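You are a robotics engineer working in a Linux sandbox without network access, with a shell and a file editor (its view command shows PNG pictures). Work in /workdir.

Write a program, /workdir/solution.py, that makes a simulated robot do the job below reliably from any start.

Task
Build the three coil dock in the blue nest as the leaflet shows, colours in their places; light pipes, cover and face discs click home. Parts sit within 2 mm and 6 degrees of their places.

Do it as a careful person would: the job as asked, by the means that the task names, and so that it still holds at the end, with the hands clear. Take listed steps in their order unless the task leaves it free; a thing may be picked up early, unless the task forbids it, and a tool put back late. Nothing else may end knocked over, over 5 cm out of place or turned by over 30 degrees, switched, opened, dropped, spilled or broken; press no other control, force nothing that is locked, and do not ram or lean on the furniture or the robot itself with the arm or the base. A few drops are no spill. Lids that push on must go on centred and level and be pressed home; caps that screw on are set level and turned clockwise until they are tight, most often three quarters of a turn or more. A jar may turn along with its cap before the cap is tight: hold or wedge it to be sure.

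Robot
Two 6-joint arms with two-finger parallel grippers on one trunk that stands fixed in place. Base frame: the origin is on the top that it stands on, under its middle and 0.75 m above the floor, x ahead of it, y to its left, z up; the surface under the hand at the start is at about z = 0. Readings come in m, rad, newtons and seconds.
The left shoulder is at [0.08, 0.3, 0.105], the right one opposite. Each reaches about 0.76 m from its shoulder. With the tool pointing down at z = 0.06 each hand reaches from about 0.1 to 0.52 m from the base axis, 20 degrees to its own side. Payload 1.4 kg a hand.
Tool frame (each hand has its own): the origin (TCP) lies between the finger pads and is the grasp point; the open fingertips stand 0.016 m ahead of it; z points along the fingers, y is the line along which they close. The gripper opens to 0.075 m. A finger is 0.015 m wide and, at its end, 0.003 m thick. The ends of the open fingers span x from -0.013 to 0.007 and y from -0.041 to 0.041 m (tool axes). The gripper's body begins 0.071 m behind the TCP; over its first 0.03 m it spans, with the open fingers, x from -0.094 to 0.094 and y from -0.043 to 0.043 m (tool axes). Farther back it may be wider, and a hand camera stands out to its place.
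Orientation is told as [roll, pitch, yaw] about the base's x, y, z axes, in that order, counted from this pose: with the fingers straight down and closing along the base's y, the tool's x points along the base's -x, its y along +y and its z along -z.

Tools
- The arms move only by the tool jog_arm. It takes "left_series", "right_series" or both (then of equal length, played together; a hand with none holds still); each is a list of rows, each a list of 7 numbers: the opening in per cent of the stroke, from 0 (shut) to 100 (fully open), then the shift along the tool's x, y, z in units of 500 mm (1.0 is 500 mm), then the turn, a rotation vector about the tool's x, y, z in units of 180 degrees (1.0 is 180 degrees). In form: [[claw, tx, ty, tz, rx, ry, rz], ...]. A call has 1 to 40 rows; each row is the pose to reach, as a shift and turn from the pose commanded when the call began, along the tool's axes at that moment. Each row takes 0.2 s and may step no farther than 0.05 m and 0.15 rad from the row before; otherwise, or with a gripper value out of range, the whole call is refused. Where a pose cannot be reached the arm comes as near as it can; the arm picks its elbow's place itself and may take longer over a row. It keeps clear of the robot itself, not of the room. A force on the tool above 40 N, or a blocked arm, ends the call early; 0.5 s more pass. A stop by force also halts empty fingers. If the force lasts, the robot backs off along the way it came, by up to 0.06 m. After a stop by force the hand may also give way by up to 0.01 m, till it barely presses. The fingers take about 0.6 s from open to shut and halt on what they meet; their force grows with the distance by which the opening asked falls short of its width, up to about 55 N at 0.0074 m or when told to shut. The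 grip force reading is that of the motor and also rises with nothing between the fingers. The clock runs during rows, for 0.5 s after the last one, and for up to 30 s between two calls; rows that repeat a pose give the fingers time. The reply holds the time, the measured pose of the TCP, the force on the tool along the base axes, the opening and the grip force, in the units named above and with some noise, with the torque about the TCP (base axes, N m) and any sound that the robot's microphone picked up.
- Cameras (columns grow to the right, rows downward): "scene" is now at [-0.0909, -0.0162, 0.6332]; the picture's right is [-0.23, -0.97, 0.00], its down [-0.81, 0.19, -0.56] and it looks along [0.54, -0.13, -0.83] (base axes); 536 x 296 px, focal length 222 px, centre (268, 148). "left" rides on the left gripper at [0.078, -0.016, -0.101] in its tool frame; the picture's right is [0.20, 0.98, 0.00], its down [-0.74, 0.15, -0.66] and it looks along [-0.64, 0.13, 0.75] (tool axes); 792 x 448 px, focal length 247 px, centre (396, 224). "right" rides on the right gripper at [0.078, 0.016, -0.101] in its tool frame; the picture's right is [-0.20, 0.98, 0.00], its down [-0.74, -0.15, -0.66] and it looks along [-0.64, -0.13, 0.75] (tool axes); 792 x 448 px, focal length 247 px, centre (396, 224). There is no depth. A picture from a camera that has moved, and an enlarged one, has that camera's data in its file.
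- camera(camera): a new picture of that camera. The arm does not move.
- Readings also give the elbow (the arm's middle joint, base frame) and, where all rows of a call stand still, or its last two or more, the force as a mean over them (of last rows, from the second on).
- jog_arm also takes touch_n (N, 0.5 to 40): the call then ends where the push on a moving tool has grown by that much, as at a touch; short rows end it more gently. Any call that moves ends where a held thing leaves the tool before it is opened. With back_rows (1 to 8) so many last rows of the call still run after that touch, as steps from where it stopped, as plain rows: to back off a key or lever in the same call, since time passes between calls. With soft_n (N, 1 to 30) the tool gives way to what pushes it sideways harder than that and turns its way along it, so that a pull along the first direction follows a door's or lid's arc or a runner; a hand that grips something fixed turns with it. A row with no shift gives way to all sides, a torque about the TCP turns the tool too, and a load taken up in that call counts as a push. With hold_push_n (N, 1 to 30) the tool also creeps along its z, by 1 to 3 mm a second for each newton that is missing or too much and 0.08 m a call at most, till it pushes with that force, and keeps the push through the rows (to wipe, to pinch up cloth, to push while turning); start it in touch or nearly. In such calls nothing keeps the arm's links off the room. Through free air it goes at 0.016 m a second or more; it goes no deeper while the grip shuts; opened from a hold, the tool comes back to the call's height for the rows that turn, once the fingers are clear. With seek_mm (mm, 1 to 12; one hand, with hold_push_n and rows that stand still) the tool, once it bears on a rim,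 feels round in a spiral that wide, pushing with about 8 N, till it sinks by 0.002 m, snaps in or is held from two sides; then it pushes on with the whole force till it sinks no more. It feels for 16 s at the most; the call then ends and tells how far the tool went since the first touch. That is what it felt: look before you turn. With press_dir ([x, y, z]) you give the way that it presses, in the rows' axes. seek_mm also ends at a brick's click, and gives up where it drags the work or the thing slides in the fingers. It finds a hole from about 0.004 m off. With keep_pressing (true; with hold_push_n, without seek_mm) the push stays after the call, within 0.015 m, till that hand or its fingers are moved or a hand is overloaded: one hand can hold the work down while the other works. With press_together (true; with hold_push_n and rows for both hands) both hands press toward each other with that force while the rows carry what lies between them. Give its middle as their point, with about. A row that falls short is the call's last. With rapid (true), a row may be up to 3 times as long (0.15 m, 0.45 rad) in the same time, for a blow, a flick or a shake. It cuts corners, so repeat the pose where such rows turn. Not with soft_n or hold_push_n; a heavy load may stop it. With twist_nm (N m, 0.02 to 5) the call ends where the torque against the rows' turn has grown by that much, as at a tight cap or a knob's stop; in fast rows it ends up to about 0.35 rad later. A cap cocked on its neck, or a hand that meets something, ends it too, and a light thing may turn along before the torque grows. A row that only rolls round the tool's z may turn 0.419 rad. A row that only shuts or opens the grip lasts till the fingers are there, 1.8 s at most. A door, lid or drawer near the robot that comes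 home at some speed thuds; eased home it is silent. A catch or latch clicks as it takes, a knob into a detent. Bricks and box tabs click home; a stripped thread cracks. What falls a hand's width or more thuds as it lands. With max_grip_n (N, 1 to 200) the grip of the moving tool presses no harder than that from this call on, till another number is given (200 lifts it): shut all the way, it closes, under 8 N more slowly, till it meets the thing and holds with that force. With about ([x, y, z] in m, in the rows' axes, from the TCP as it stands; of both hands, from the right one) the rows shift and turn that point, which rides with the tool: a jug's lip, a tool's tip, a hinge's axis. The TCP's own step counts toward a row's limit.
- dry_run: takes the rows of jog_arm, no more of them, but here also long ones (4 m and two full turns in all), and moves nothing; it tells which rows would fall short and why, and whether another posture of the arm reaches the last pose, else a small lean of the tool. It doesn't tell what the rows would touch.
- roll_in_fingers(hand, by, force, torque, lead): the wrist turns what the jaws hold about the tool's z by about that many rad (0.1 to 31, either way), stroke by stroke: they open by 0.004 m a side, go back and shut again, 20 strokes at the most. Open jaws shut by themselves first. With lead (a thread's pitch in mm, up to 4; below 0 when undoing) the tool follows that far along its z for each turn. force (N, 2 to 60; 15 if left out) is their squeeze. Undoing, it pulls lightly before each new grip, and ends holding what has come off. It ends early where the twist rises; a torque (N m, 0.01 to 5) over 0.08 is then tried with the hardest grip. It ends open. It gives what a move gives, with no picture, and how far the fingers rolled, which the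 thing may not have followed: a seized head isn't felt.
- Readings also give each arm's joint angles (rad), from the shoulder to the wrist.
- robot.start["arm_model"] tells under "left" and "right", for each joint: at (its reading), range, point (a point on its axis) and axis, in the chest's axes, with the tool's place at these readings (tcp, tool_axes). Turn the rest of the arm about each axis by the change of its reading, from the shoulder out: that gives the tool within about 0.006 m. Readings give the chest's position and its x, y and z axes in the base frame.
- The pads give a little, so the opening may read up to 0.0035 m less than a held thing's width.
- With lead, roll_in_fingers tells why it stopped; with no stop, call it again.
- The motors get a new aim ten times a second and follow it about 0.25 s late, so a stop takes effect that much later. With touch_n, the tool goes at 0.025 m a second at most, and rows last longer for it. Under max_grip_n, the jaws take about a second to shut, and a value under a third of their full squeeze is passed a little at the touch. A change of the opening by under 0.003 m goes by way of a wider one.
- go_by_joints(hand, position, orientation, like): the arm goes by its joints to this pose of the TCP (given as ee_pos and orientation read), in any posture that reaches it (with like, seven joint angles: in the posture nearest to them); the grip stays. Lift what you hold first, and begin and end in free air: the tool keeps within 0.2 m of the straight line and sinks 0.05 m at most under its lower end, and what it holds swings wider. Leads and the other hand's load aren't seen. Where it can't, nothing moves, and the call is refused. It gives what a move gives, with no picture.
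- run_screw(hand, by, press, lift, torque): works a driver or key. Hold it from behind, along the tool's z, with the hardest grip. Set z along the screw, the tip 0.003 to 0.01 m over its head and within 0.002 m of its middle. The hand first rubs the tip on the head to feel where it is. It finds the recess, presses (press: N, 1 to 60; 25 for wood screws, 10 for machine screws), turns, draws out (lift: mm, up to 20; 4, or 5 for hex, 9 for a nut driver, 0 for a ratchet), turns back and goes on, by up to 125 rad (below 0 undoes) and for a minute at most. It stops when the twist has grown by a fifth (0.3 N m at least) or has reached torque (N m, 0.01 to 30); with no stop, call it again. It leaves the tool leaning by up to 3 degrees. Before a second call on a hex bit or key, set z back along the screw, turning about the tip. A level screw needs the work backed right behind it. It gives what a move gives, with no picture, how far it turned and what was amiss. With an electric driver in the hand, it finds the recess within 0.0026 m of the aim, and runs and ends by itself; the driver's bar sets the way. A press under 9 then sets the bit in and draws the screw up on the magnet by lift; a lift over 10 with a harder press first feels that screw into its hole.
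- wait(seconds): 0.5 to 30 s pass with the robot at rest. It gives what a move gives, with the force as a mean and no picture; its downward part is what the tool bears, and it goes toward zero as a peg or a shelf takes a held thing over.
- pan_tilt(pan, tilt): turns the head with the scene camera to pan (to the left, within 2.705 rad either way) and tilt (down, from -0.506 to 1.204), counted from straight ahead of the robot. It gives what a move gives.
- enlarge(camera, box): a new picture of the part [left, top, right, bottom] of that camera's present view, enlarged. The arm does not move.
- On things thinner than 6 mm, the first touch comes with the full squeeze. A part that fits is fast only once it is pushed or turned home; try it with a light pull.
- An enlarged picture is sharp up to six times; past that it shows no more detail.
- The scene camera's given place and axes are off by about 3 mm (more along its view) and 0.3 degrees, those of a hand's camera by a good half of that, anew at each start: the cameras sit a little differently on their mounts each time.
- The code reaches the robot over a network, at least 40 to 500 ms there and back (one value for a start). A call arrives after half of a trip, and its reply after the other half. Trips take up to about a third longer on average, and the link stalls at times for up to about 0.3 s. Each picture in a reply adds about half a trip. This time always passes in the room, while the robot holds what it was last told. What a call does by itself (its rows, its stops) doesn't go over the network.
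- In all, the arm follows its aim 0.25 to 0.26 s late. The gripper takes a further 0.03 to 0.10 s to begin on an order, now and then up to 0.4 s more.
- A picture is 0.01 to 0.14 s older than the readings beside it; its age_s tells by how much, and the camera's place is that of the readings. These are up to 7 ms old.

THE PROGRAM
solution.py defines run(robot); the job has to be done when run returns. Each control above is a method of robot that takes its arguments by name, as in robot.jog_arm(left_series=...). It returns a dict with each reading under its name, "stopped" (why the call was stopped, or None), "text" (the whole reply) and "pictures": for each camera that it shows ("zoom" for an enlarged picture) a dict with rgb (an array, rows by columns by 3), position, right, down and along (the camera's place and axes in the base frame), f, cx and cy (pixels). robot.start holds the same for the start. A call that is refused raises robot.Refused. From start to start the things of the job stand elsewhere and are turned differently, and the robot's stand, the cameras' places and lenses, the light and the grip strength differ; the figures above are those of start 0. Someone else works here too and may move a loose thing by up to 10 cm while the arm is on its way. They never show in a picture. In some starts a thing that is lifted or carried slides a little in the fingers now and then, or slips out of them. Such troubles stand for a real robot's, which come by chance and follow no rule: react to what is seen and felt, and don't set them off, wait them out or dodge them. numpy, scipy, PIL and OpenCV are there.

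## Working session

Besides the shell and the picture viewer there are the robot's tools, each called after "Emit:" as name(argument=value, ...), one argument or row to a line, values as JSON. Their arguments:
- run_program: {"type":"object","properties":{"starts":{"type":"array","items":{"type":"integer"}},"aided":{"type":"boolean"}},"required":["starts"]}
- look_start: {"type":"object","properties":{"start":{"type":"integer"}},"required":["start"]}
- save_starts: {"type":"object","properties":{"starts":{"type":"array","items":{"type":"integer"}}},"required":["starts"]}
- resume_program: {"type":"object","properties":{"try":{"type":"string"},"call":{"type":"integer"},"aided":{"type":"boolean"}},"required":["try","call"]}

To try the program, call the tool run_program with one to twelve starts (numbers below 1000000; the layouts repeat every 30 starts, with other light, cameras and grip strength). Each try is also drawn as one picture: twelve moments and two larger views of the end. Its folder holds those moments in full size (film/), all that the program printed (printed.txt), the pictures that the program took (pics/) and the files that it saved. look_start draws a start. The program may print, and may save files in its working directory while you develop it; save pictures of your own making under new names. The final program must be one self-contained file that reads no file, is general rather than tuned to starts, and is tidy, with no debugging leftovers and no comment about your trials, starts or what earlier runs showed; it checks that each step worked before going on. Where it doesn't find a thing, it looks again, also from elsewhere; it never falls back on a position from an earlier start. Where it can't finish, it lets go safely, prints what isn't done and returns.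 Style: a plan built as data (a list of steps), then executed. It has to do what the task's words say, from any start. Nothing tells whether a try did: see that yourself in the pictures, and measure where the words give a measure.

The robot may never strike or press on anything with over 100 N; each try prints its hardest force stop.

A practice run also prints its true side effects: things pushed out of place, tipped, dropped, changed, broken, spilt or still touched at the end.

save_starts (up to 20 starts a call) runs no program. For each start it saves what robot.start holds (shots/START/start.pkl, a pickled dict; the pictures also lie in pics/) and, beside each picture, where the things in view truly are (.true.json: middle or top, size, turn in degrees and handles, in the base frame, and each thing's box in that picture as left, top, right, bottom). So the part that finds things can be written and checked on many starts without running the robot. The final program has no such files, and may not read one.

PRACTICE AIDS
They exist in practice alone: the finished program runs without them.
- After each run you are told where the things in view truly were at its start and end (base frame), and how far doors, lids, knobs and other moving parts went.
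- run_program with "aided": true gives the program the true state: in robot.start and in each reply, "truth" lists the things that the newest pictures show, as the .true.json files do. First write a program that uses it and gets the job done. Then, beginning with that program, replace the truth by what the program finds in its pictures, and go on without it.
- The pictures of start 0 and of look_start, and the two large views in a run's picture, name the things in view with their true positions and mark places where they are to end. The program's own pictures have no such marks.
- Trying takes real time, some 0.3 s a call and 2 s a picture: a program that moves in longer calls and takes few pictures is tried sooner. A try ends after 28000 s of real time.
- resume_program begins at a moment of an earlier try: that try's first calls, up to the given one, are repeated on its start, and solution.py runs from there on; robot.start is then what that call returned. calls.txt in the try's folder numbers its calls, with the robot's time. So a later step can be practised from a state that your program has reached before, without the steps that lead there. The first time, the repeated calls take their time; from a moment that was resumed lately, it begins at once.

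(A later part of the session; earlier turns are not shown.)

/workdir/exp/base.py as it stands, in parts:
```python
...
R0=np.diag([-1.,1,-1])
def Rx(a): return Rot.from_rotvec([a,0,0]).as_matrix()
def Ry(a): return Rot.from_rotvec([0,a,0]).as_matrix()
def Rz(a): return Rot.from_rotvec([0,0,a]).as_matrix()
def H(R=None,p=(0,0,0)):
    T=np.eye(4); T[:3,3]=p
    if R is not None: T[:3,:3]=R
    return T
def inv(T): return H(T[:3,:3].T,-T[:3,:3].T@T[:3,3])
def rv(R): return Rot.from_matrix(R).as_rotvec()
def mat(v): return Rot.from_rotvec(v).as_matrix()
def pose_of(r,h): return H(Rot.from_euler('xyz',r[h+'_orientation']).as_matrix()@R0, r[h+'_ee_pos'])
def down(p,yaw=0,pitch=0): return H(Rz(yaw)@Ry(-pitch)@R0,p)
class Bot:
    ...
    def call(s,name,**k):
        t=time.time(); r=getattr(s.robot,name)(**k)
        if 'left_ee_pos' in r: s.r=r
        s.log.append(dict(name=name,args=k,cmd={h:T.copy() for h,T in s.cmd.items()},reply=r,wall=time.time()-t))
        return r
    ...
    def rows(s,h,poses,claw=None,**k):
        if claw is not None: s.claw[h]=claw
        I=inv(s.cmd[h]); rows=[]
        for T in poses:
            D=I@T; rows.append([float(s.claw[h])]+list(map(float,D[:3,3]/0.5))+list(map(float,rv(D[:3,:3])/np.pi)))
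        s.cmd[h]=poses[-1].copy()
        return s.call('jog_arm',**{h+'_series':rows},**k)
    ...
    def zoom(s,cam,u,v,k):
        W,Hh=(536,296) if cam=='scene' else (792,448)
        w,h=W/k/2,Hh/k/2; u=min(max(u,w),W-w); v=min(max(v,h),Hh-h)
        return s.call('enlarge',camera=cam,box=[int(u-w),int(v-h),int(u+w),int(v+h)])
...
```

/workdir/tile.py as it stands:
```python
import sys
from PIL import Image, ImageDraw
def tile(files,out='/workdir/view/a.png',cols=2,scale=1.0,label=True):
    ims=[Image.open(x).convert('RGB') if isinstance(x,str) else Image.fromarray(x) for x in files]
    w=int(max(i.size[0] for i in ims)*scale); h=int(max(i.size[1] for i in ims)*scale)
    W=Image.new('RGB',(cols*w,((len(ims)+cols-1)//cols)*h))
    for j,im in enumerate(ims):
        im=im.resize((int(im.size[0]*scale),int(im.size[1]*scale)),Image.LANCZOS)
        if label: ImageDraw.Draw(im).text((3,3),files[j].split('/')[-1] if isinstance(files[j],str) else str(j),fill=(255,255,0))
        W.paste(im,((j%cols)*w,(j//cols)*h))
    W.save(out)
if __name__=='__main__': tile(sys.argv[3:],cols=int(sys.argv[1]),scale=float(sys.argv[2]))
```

View /workdir/view/a.png

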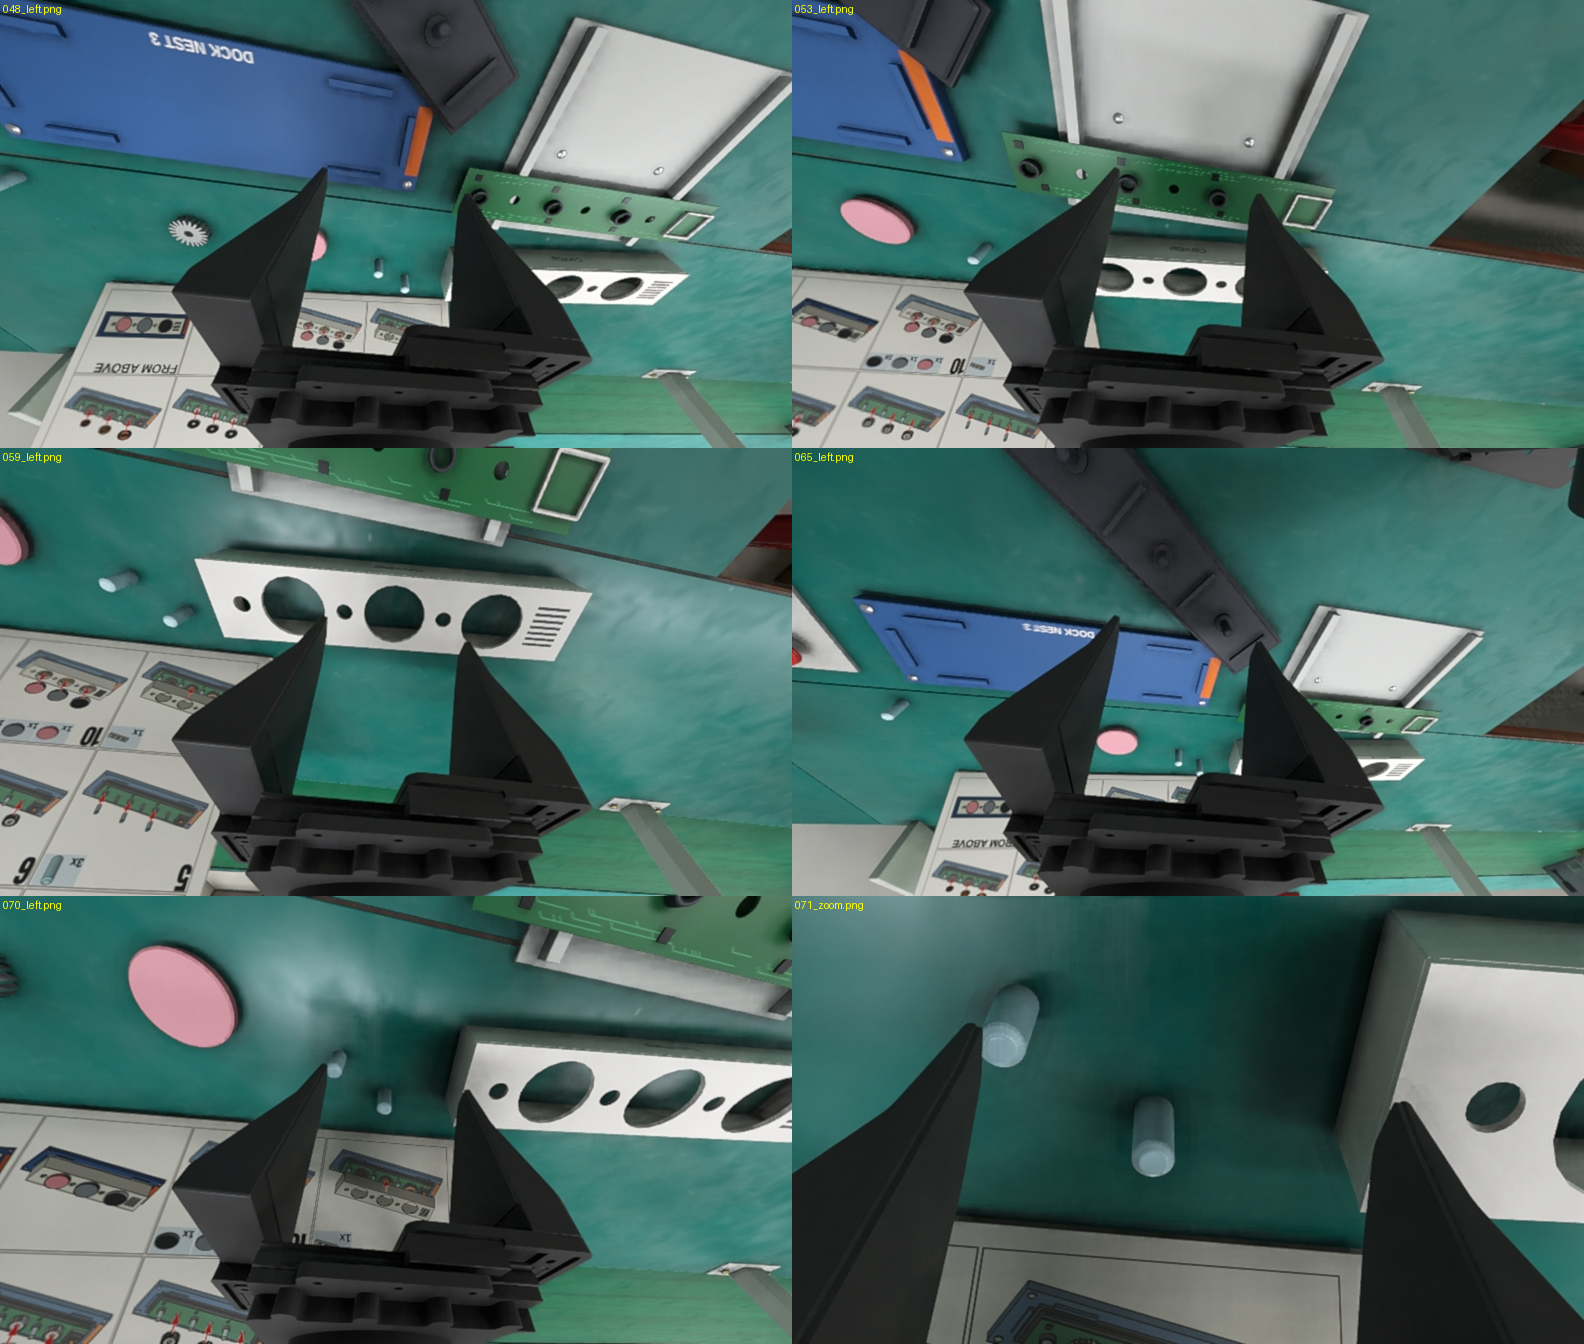

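```bash
cd /workdir; cat >> exp/base.py <<'E'
SIDE={'left':1,'right':-1}
L1,L2,BEND,L3,L4,CRANK=0.264,0.2522,0.2402,0.074,0.1664,0.044
LO=np.array([-2.583,-1.535,0.035,-1.535,0.035,-2.059]); HI=np.array([3.019,2.059,3.054,1.535,3.106,2.059])
def q_of(r,h): return np.delete(np.array(r[h+'_joint angles']),2)
def fk(h,q):
    s=SIDE[h]
    T=H(Rz(-s*q[0]),[0.06,0.3*s,0.105])@H(Ry(q[1]),[0.02,0,0])@H(Ry(q[2]),[0,0,L1])
    T=T@H(Ry(q[3]-np.pi),[-L2*np.sin(BEND),0,L2*np.cos(BEND)])@H(Rx(s*(q[4]-np.pi/2))@R0@Rz(-s*q[5]),[0,0,-L3])
    return T@H(None,[CRANK,0,L4])
def ik(h,T):
    s=SIDE[h]; R=T[:3,:3]; W=T[:3,3]-R@[CRANK,0,L4]-[0.06,0.3*s,0.105]
    az=np.arctan2(W[1],W[0])
    M=Rz(-az)@R
    z=M[:,2]; b=np.arcsin(z[1]); p=np.arctan2(-z[0],-z[2])
    C=(Ry(p)@Rx(b)@R0).T@M; c=np.arctan2(C[1,0],C[0,0])
    r=np.hypot(W[0],W[1])-0.02+L3*np.sin(p); hh=W[2]+L3*np.cos(p)
    ce=(r*r+hh*hh-L1*L1-L2*L2)/(2*L1*L2)
    if abs(ce)>1: return None
    e=np.arccos(ce); a2=np.arctan2(r,hh)-np.arctan2(L2*np.sin(e),L1+L2*ce)
    return np.array([-s*az,a2,e+BEND,p+np.pi-a2-e-BEND,np.pi/2+s*b,-s*c])
def ok(h,T,m=0.03):
    q=ik(h,T); return q is not None and (q>LO+m).all() and (q<HI-m).all()
def cam_T(p): return H(np.c_[p['right'],p['down'],p['along']],p['position'])
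def mount(start,h): return inv(pose_of(start,h))@cam_T(start['pictures'][h])
def look_pose(M,P,d,yaw,pitch,u=396,v=110):
    R=down([0,0,0],yaw,pitch)[:3,:3]; ray=np.array([(u-396)/247.4,(v-224)/247.4,1]); ray*=d/np.linalg.norm(ray)
    return H(R,np.array(P)-R@(M[:3,:3]@ray+M[:3,3]))
def travel(b,h,T,z=0.115):
    A=b.cmd[h].copy(); P=[]
    def seg(A,B):
        w=rv(A[:3,:3].T@B[:3,:3]); d=B[:3,3]-A[:3,3]
        n=int(max(1,np.ceil(np.linalg.norm(d)/0.03),np.ceil(np.linalg.norm(w)/0.12)))
        return [H(A[:3,:3]@mat(w*i/n),A[:3,3]+d*i/n) for i in range(1,n+1)]
    A2=A.copy(); A2[2,3]=max(z,A[2,3]); B2=T.copy(); B2[2,3]=max(z,T[2,3])
    P=seg(A,A2)+seg(A2,B2)+seg(B2,T)+[T]
    for i in range(0,len(P),40): r=b.rows(h,P[i:i+40])
    return r
E
python3 - <<'E'
exec(open('/workdir/exp/base.py').read())
L=pickle.load(open('/workdir/runs/007_start10/log.pkl','rb'))
for l in L[40:]:
    r=l['reply']
    if l['name']!='jog_arm': continue
    q=q_of(r,'left'); T=pose_of(r,'left'); F=fk('left',q)
    print(1000*(F[:3,3]-T[:3,3]).round(4),(1000*(ik('left',T)-q)).round(1),'cmd-q',(1000*(ik('left',l['cmd']['left'])-q)).round(1),r['stopped'])
print(L[-3]['reply']['text'][:900])
print(L[-2]['reply'].keys())
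r=L[0]['reply'];print(ik('right',pose_of(r,'right'))-q_of(r,'right'))
s=pickle.load(open('/workdir/shots/11/start.pkl','rb'));print(ik('right',pose_of(s,'right'))-q_of(s,'right'))
for i in range(4):
  s=pickle.load(open(f'/workdir/shots/{i}/start.pkl','rb')); print(mount(s,'left')[:3].T.ravel())
print(mount(s,'right')[:3].T.ravel())
E
```

```text
[-0.1  0.5  0.3] [ 2.   1.6 -0.6 -0.8  1.1 -0. ] cmd-q [ 0.9  5.9  2.6 -6.9  3.8 -1.1] None
[-0.  -0.  -0.1] [-0.   0.  -0.5  0.4  0.2 -0. ] cmd-q [-1.1  4.7 -8.8  3.7  3.8 -1.1] None
[-0.2 -0.1 -0.3] [-0.7 -0.1 -1.4  0.8 -0.8  0.3] cmd-q [-0.2 -3.   1.6  4.  -7.2 -4.2] None
[-0.2  0.2 -0.2] [ 1.2 -0.8 -0.3 -0.1  1.   2.2] cmd-q [ 6.8  0.3  1.   2.3 -7.2  2.8] None
[-0.2 -0.  -0.2] [-0.3 -0.2 -0.7  0.  -0.8 -1.3] cmd-q [ 4.8  6.  -3.4 -0.  -7.2  0.8] None
[-0.2 -0.3 -0.6] [-0.3  0.4 -3.4  1.6  0.9 -0.3] cmd-q [ 1.5  4.9 -4.9  3.6 -3.2  3.5] None
[-0.1  0.1 -0.2] [ 0.9 -1.   0.6 -0.8  1.7  0.9] cmd-q [-0.5 -5.5  9.8 -9.7 -3.2  1.5] None
[ 0.2 -0.6 -0.2] [-1.   0.4 -1.4  1.6  1.3 -1. ] cmd-q [ 1.5 -4.1  4.1  3.6 -3.2  1.5] None
[-0.1  0.3 -0. ] [ 0.6 -0.9  0.4 -1.3  0.3  1.6] cmd-q [11.4 -3.6  4.1 -3.9  8.8 13.4] None
[ 0.2 -0.1 -0.2] [ 0.2 -0.  -0.5  1.5  0.4  1.2] cmd-q [ 4.4 -1.6  6.9 -8.7  8.8  6.4] None
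[-0.3  0.4 -0.6] [ 0.5  0.1 -2.7  0.7  0.3  0.5] cmd-q [ 3.4 -1.6  0.1 -1.9  8.8  6.4] None
[-0.2  0.   0.1] [ 0.4  2.2 -3.1  1.7  1.1 -0.2] cmd-q [  -7.5   64.  -109.5  119.1   -0.2  -12.5] None
[-0.6 -0.1 -0.1] [-0.4  0.5 -1.4 -1.1  0.6 -0.4] cmd-q [ -5.5  33.6 -57.4  16.4  -0.2  -9.5] None
time_s: 47.3
left_ee_pos: [0.4416, 0.1996, 0.0601]
left_orientation: [0.002, 0.005, 0.004]
left_ft_force: [2.0, -0.6, 0.1]
left_torque: [-0.01, 0.01, 0.01]
left_gripper_width: 0.0755
left_finger_force: 0.0
left_joint angles: [0.232, 0.682, 0.0, 1.168, 1.299, 1.571, 0.236]
left_elbow: [0.2403, 0.2593, 0.3122]
right_ee_pos: [0.3975, -0.2971, 0.1312]
right_orientation: [0.006, 0.0, -0.007]
right_ft_force: [-0.3, -0.6, 0.1]
right_torque: [0.01, -0.02, -0.01]
right_gripper_width: 0.0749
right_finger_force: 0.1
right_joint angles: [0.003, 0.433, 0.0, 1.271, 1.438, 1.566, 0.012]
right_elbow: [0.1941, -0.298, 0.3468]
left joints allow a turn about the tool's z of: [2.269, -1.745]
chest position: [-0.0001, -0.0001, 0.1049]
chest axes: [[1.0, 0.0, 0.0], [0.0, 1.0, 0.0], [0.0, 0.0, 1.0]]
head pan, tilt: [0.061, 0.979]
dict_keys(['stopped', 'text', 'taken', 'pictures'])
[ 0.0009 -0.0002 -0.0004 -0.0009 -0.0012 -0.0011]
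[ 0.0001  0.0017 -0.0006  0.0019 -0.0006 -0.0019]
[ 0.2034  0.9791 -0.0001 -0.7391  0.1535 -0.6559 -0.6421  0.1335  0.7549  0.0777 -0.0163 -0.1017]
[ 0.204   0.9789  0.     -0.738   0.1538 -0.6571 -0.6433  0.1339  0.7539  0.0775 -0.0161 -0.1014]
[ 0.2001  0.9797  0.0008 -0.7383  0.1513 -0.6573 -0.6442  0.131   0.7536  0.0776 -0.0159 -0.1018]
[ 0.2038  0.9789  0.0025 -0.738   0.1553 -0.6568 -0.6433  0.132   0.7541  0.0776 -0.0159 -0.1017]
[-0.2012  0.9795  0.0001 -0.7394 -0.1518 -0.656  -0.6426 -0.1321  0.7547  0.0775  0.0155 -0.1011]
```

```bash
cd /workdir; python3 -c "
import json
d={}
for c in ['scene','left','right']:
    for t in json.load(open(f'/workdir/shots/20/pics/000_{c}.true.json'))['things']: d[(t['name'],tuple(t['centre']))]=t
for k in sorted(d): print(k,d[k]['yaw'])
"
cat >> exp/base.py <<'E'
def jpath(b,h,T,z=0.10):
    """lift, joint-space travel, sink"""
    def up(A):
        B=A.copy(); B[2,3]=max(z,A[2,3])
        while not ok(h,B,0.01) and B[2,3]>A[2,3]: B[2,3]=max(A[2,3],B[2,3]-0.005)
        return B
    A=b.cmd[h].copy(); Q=[ik(h,X) for X in (A,up(A),up(T),T)]; P=[]
    for qa,qb in zip(Q,Q[1:]):
        n=int(np.ceil(np.abs(qb-qa).max()/0.06))
        P+=[fk(h,qa+(qb-qa)*i/n) for i in range(1,n+1)]
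    P.append(T)
    for i in range(0,len(P),40): r=b.rows(h,P[i:i+40])
    return r
E
cat > exp/e2.py <<'E'
def run(robot):
    b=Bot(robot); M={h:mount(robot.start,h) for h in SIDE}; shots=[]
    def view(h,name,P,d,rel,pitch,k,u=396,v=100):
        s=SIDE[h]; az=np.arctan2(P[1]-0.3*s,P[0]-0.06)
        for dp in (0,0.1,0.2,0.3,0.4):
            T=look_pose(M[h],P,d,az+rel,pitch+dp,u,v)
            if ok(h,T) and T[2,3]>0.062: break
        else: print('no',name,rel); return
        jpath(b,h,T); b.call('wait',seconds=0.5)
        a=b.call('camera',camera=h)['pictures'][h]; Z=[]
        for kk,du in k: Z.append(b.zoom(h,u+du,v,kk)['pictures']['zoom'])
        shots.append(dict(name=name,hand=h,full=a,zoom=Z,r={k:v for k,v in b.r.items() if k!='pictures'},P=P))
    wide=[(3,-125),(3,125)]
    for rel in (-0.9,0,0.9): view('left','floor',[0.17,0.14,0.01],0.19,rel+0.9,0.0,wide)
    for rel in (-0.6,0.5,1.3): view('left','board',[0.335,0.255,0.018],0.19,rel,0,wide)
    for rel in (-0.7,0,0.7): view('left','cover',[0.53,0.32,0.03],0.17,rel,0.1,wide)
    for rel in (0,0.9): view('left','nest',[0.30,-0.05,0.01],0.21,rel,0.1,wide)
    jpath(b,'left',down([0.35,0.33,0.12]))
    for rel in (-0.9,0,0.9): view('right','nest',[0.30,-0.05,0.01],0.21,rel,0.0,wide)
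    for rel in (-0.9,0,0.9): view('right','tray',[0.275,-0.38,0.016],0.18,rel,0.0,wide)
    T=robot.start['truth']; T=T['things'] if isinstance(T,dict) else T
    for key in ('fan','sink','pipe','grey','pink'):
        c=[t['centre'] for t in T if key in t['name'] and t['centre'][1]<0.05 and 0.15<t['centre'][0]<0.55]
        if c:
            for rel,v in ((-0.5,70),(0.5,160)): view('right',key,c[0],0.18,rel,0,[(4,0)],v=v)
    pickle.dump(shots,open('shots.pkl','wb'))
E
cat exp/base.py exp/e2.py > solution.py
```

```text
('black face disc', (0.23, -0.582, 0.005)) -164.0
('blue rimmed coil', (0.313, -0.38, 0.017)) -90.0
('dock floor', (0.17, 0.138, 0.016)) -83.0
('ferrite disc', (0.237, -0.38, 0.016)) -90.0
('ferrite disc', (0.237, -0.305, 0.016)) -90.0
('finned heat sink', (0.178, -0.171, 0.005)) 132.0
('finned heat sink', (0.389, -0.537, 0.005)) 168.0
('finned heat sink', (0.523, -0.298, 0.005)) 124.0
('green circuit board', (0.335, 0.255, 0.018)) -90.0
('light pipe', (0.389, -0.147, 0.012)) 130.0
('light pipe', (0.416, -0.028, 0.012)) -27.0
('light pipe', (0.466, -0.373, 0.012)) -119.0
('red rimmed coil', (0.313, -0.305, 0.017)) -90.0
('small fan', (0.508, -0.383, 0.007)) -130.0
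('white dock cover', (0.526, 0.318, 0.017)) 50.0
('yellow rimmed coil', (0.313, -0.455, 0.017)) -90.0
```

Emit:
run_program(
  starts=[20],
  aided=true,
)

```text
start 20: the program ran to its end; ended at 141 s after 110 calls; force stops 0; side effects: none; picture: runs/008_start20/film.png
truly, at the start (base frame, m): dock floor middle [0.17, 0.138, 0.016], turned -83.0 degrees; green circuit board middle [0.335, 0.255, 0.018], turned -90.0 degrees; small fan middle [0.508, -0.383, 0.007], turned -130.0 degrees; finned heat sink middle [0.389, -0.537, 0.005], turned 168.0 degrees; ferrite disc middle [0.237, -0.305, 0.016], turned -90.0 degrees; blue rimmed coil middle [0.313, -0.38, 0.017], turned -90.0 degrees; finned heat sink middle [0.178, -0.171, 0.005], turned 132.0 degrees; ferrite disc middle [0.237, -0.38, 0.016], turned -90.0 degrees; yellow rimmed coil middle [0.313, -0.455, 0.017], turned -90.0 degrees; finned heat sink middle [0.523, -0.298, 0.005], turned 124.0 degrees; red rimmed coil middle [0.313, -0.305, 0.017], turned -90.0 degrees; light pipe middle [0.416, -0.028, 0.012], turned -27.0 degrees; light pipe middle [0.389, -0.147, 0.012], turned 130.0 degrees; light pipe middle [0.466, -0.373, 0.012], turned -119.0 degrees; white dock cover middle [0.526, 0.318, 0.017], turned 50.0 degrees; black face disc middle [0.23, -0.582, 0.005], turned -164.0 degrees
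truly, at the end (base frame, m): dock floor middle [0.17, 0.138, 0.016], turned -83.0 degrees; green circuit board middle [0.335, 0.255, 0.018], turned -90.0 degrees; small fan middle [0.508, -0.383, 0.007], turned -130.0 degrees; finned heat sink middle [0.389, -0.537, 0.005], turned 168.0 degrees; blue rimmed coil middle [0.313, -0.38, 0.017], turned -90.0 degrees; finned heat sink middle [0.178, -0.171, 0.005], turned 132.0 degrees; ferrite disc middle [0.237, -0.38, 0.016], turned -90.0 degrees; yellow rimmed coil middle [0.313, -0.455, 0.017], turned -90.0 degrees; finned heat sink middle [0.523, -0.298, 0.005], turned 124.0 degrees; ferrite disc middle [0.237, -0.455, 0.016], turned -90.0 degrees; red rimmed coil middle [0.313, -0.305, 0.017], turned -90.0 degrees; light pipe middle [0.416, -0.028, 0.012], turned -27.0 degrees; light pipe middle [0.389, -0.147, 0.012], turned 130.0 degrees; light pipe middle [0.466, -0.373, 0.012], turned -119.0 degrees; white dock cover middle [0.526, 0.318, 0.017], turned 50.0 degrees; black face disc middle [0.23, -0.582, 0.005], turned -164.0 degrees
```

```bash
cd /workdir; python3 - <<'E'
import pickle,sys
sys.path.insert(0,'.')
from tile import tile
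S=pickle.load(open('runs/008_start20/shots.pkl','rb'))
print([(i,s['name']) for i,s in enumerate(S)])
z=lambda i:[x['rgb'] for x in S[i]['zoom']]
import numpy as np
g=lambda a:(255*(a/255.)**0.6).astype('uint8')
tile([g(a) for a in z(1)]+z(4),'view/a.png',2)
tile(z(7)+z(12),'view/b.png',2)
E
```

```text
[(0, 'floor'), (1, 'floor'), (2, 'floor'), (3, 'board'), (4, 'board'), (5, 'board'), (6, 'cover'), (7, 'cover'), (8, 'cover'), (9, 'nest'), (10, 'nest'), (11, 'nest'), (12, 'nest'), (13, 'nest'), (14, 'tray'), (15, 'tray'), (16, 'tray'), (17, 'fan'), (18, 'fan'), (19, 'sink'), (20, 'sink'), (21, 'pipe'), (22, 'pipe')]
```

View /workdir/view/a.png

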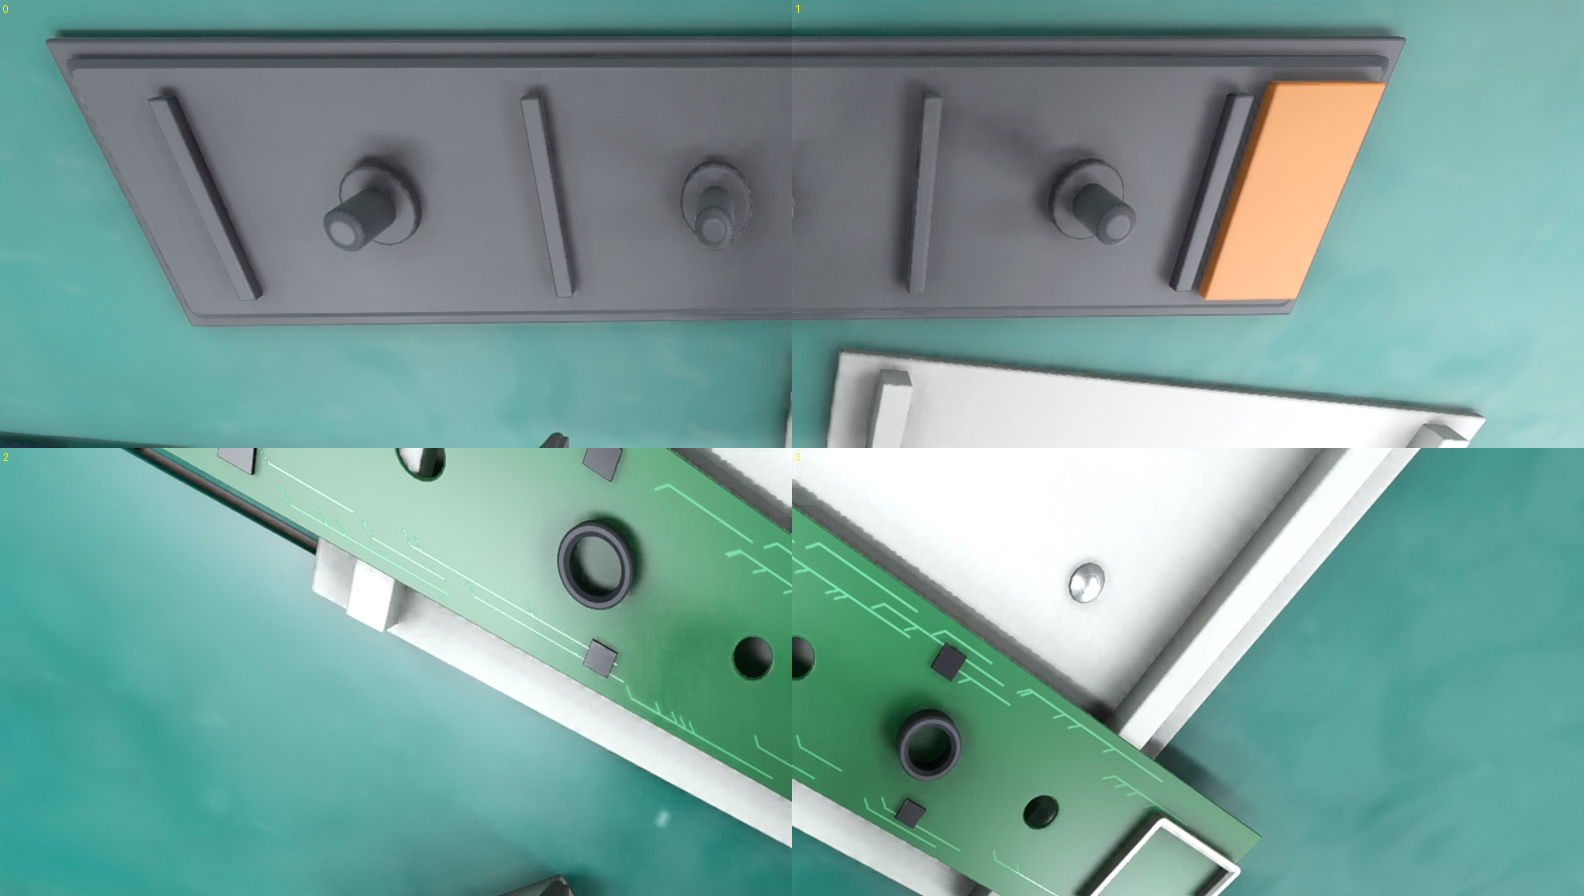

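View /workdir/view/b.png

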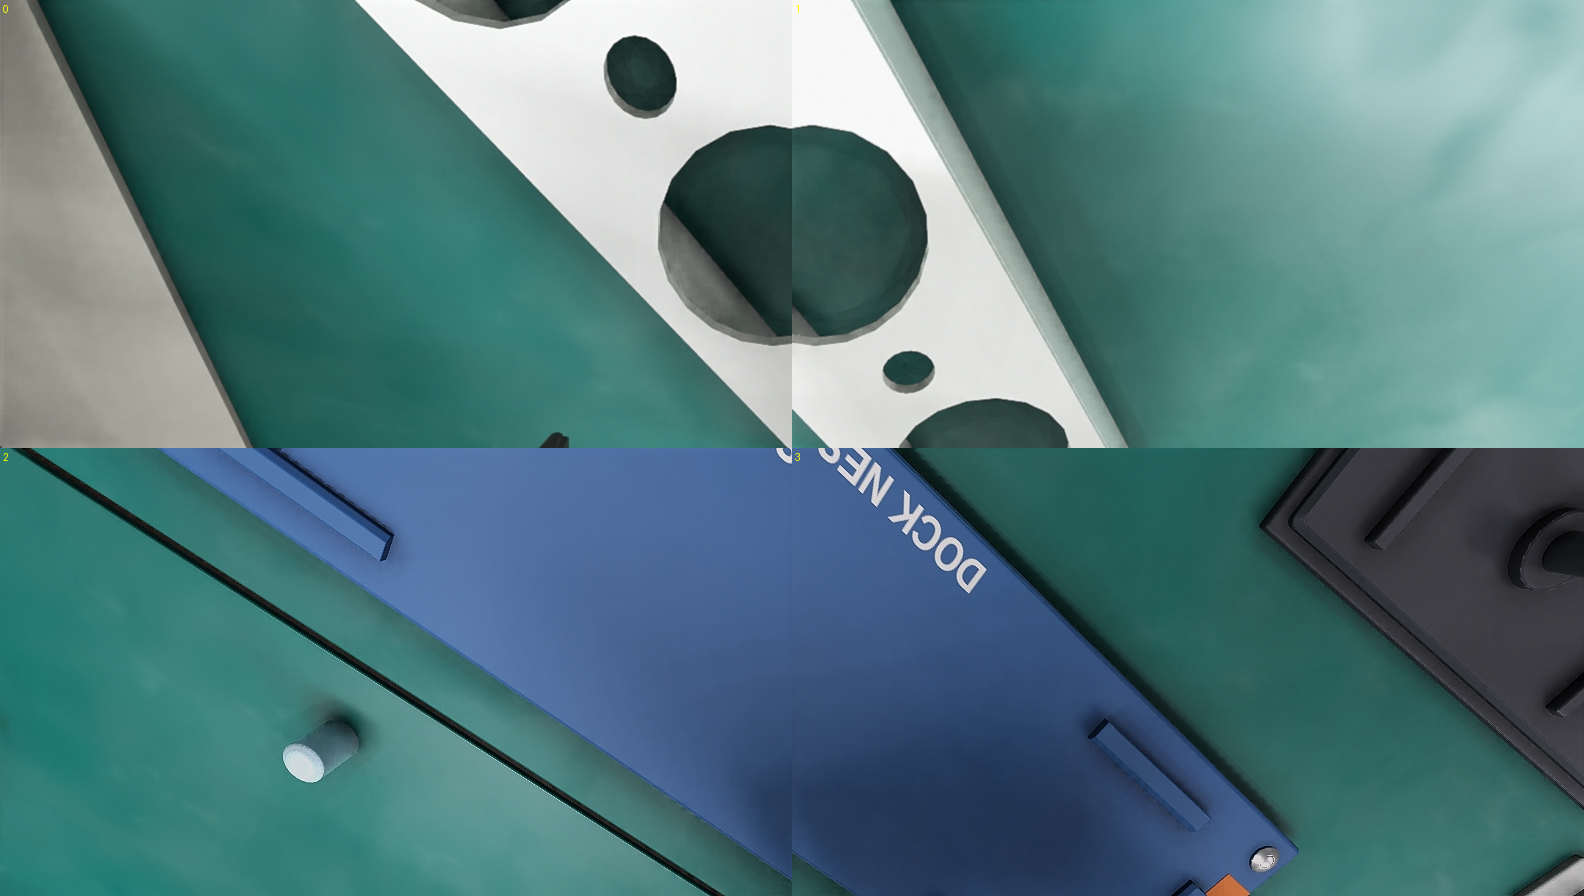

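```bash
cd /workdir; python3 - <<'E'
import pickle,sys
sys.path.insert(0,'.')
from tile import tile
S=pickle.load(open('runs/008_start20/shots.pkl','rb'))
z=lambda i:[x['rgb'] for x in S[i]['zoom']]
c=lambda a:a[:,150:650]
tile(z(15)+z(16),'view/a.png',2)
tile([c(z(i)[0]) for i in (17,19,21,18,20,22)],'view/b.png',3)
E
```

```text
(no output)
```

View /workdir/view/a.png

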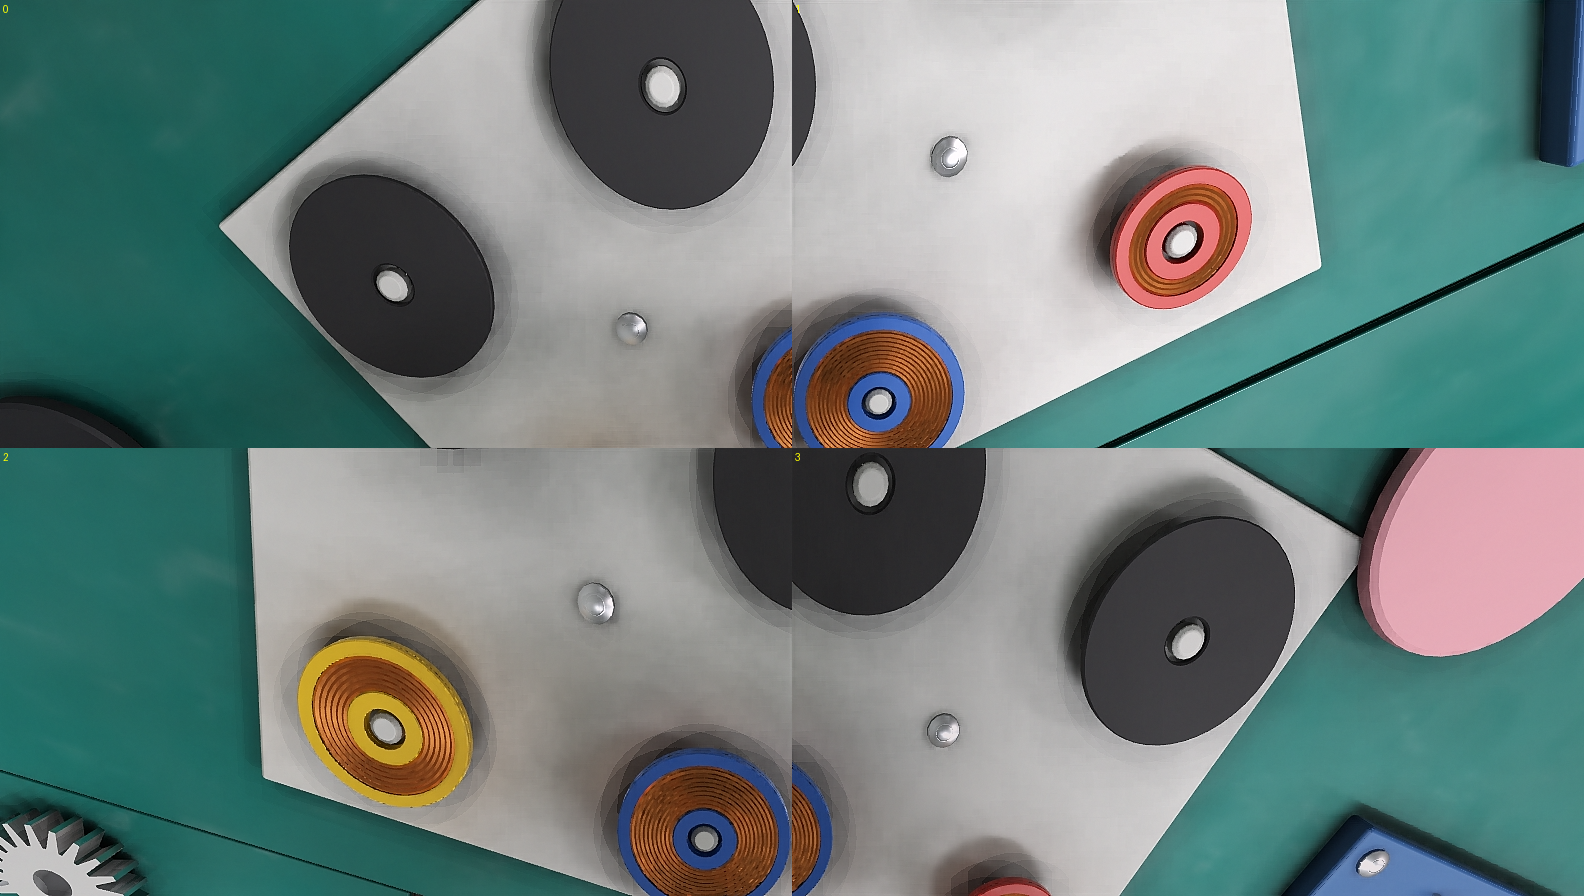

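View /workdir/view/b.png

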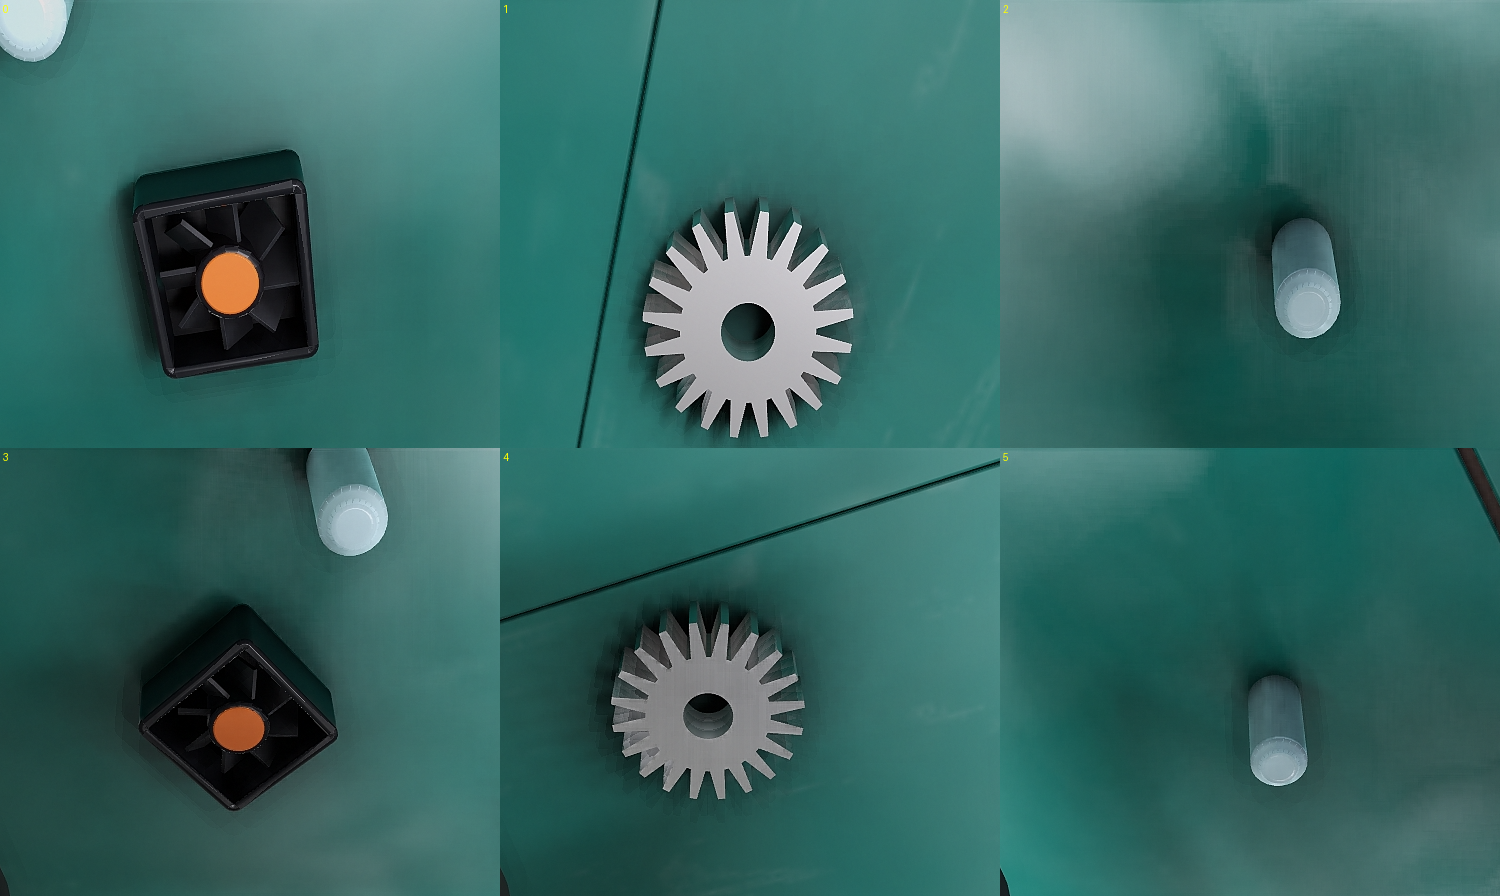

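```bash
cd /workdir
cat > exp/m1.py <<'E'
exec(open('/workdir/exp/base.py').read())
from scipy.optimize import least_squares
S=pickle.load(open('/workdir/runs/008_start20/shots.pkl','rb'))
def nrm(p,uv): return np.array([(uv[0]-p['cx'])/p['f'],(uv[1]-p['cy'])/p['f']])
def pr(T,P):
    X=T[:3,:3]@np.array(P)+T[:3,3]; return X[:2]/X[2]
def pnp(T0,obs):
    f=lambda x:np.concatenate([pr(T0@H(mat(x[:3]),x[3:]),P)-n for P,n in obs])*740
    r=least_squares(f,np.zeros(6)); print('pnp',r.fun.round(1),np.degrees(r.x[:3]),1000*r.x[3:])
    return T0@H(mat(r.x[:3]),r.x[3:])
def pair(T,a,b):
    r=least_squares(lambda x:np.r_[pr(T,[x[0],-x[1],x[2]])-a,pr(T,x)-b]*740,[0,0.02,0]); return (1000*r.x).round(1),np.abs(r.fun).max().round(1)
def mid(T,a):
    r=least_squares(lambda x:(pr(T,[x[0],0,x[1]])-a)*740,[0,0]); return (1000*r.x).round(1)
def onz(T,a,z):
    r=least_squares(lambda x:(pr(T,[x[0],x[1],z])-a)*740,[0,0]); return (1000*r.x).round(1)
E
python3 - <<'E'
exec(open('/workdir/exp/m1.py').read())
s=S[1]; A=lambda *uv:nrm(s['zoom'][0],uv); B=lambda *uv:nrm(s['zoom'][1],uv)
print({k:s['zoom'][0][k] for k in('f','cx','cy')},{k:s['zoom'][1][k] for k in('f','cx','cy')})
T0=inv(cam_T(s['full']))@H(Rz(np.radians(-83)),[0.17,0.138,0])
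z=0.003
T=pnp(T0,[([.135,-.029,z],A(47,41)),([.135,.029,z],A(192,325)),([-.135,-.029,z],B(613,38)),([-.135,.029,z],B(500,314))])
for n,a,b in [('plateau',A(74,69),A(197,313)),('rib1',A(149,99),A(243,300)),('rib1',A(165,97),A(258,298)),('rib2',A(521,98),A(558,296)),('rib2',A(538,97),A(573,296)),('rib3',B(133,96),B(117,293)),('rib3',B(149,96),B(132,293)),('rib4',B(443,95),B(380,291)),('rib4',B(461,96),B(394,291)),('or',B(484,85),B(412,299)),('or',B(593,85),B(503,299))]: print(n,pair(T,a,b))
for n,a in [('p3',A(342,231)),('c3',A(377,203)),('p2',A(712,230)),('p1',B(324,225)),('c1',B(293,200))]: print(n,mid(T,a))
E
python3 - <<'E'
import pickle,sys
sys.path.insert(0,'/workdir')
from tile import tile
S=pickle.load(open('/workdir/runs/008_start20/shots.pkl','rb'))
tile([S[i]['full']['rgb'][:260] for i in (3,4,5,6,7,8,9,10,11,13)],'/workdir/view/a.png',2)
E
```

```text
{'f': 742.2, 'cx': 771.0, 'cy': 597.5} {'f': 742.2, 'cx': 21.0, 'cy': 597.5}
pnp [ 0.2 -1.5  0.7  2.   0.6 -1.4 -1.7  1.6] [ 0.7127 -1.8506  0.4177] [ 8.3665 -5.5644  1.7575]
plateau (array([130.1,  24.5,   6.3]), np.float64(0.7))
rib1 (array([114.6,  19.9,  11.2]), np.float64(1.3))
rib1 (array([112.2,  20.1,   9.5]), np.float64(2.0))
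rib2 (array([40.4, 19.7, 10.8]), np.float64(0.5))
rib2 (array([37. , 19.9, 10.5]), np.float64(0.7))
rib3 (array([-33.7,  19.8,  10.6]), np.float64(0.0))
rib3 (array([-37.2,  19.8,  10.7]), np.float64(0.8))
rib4 (array([-98.1,  19.9,  11.2]), np.float64(1.5))
rib4 (array([-101.5,   19.8,   11.7]), np.float64(2.4))
or (array([-106. ,   21.6,   11.7]), np.float64(0.2))
or (array([-128.3,   21.6,   12.4]), np.float64(0.8))
p3 [75.7 31.2]
c3 [77.3  8.1]
p2 [ 1.9 32.6]
p1 [-71.8  31. ]
c1 [-72.1   9.8]
```

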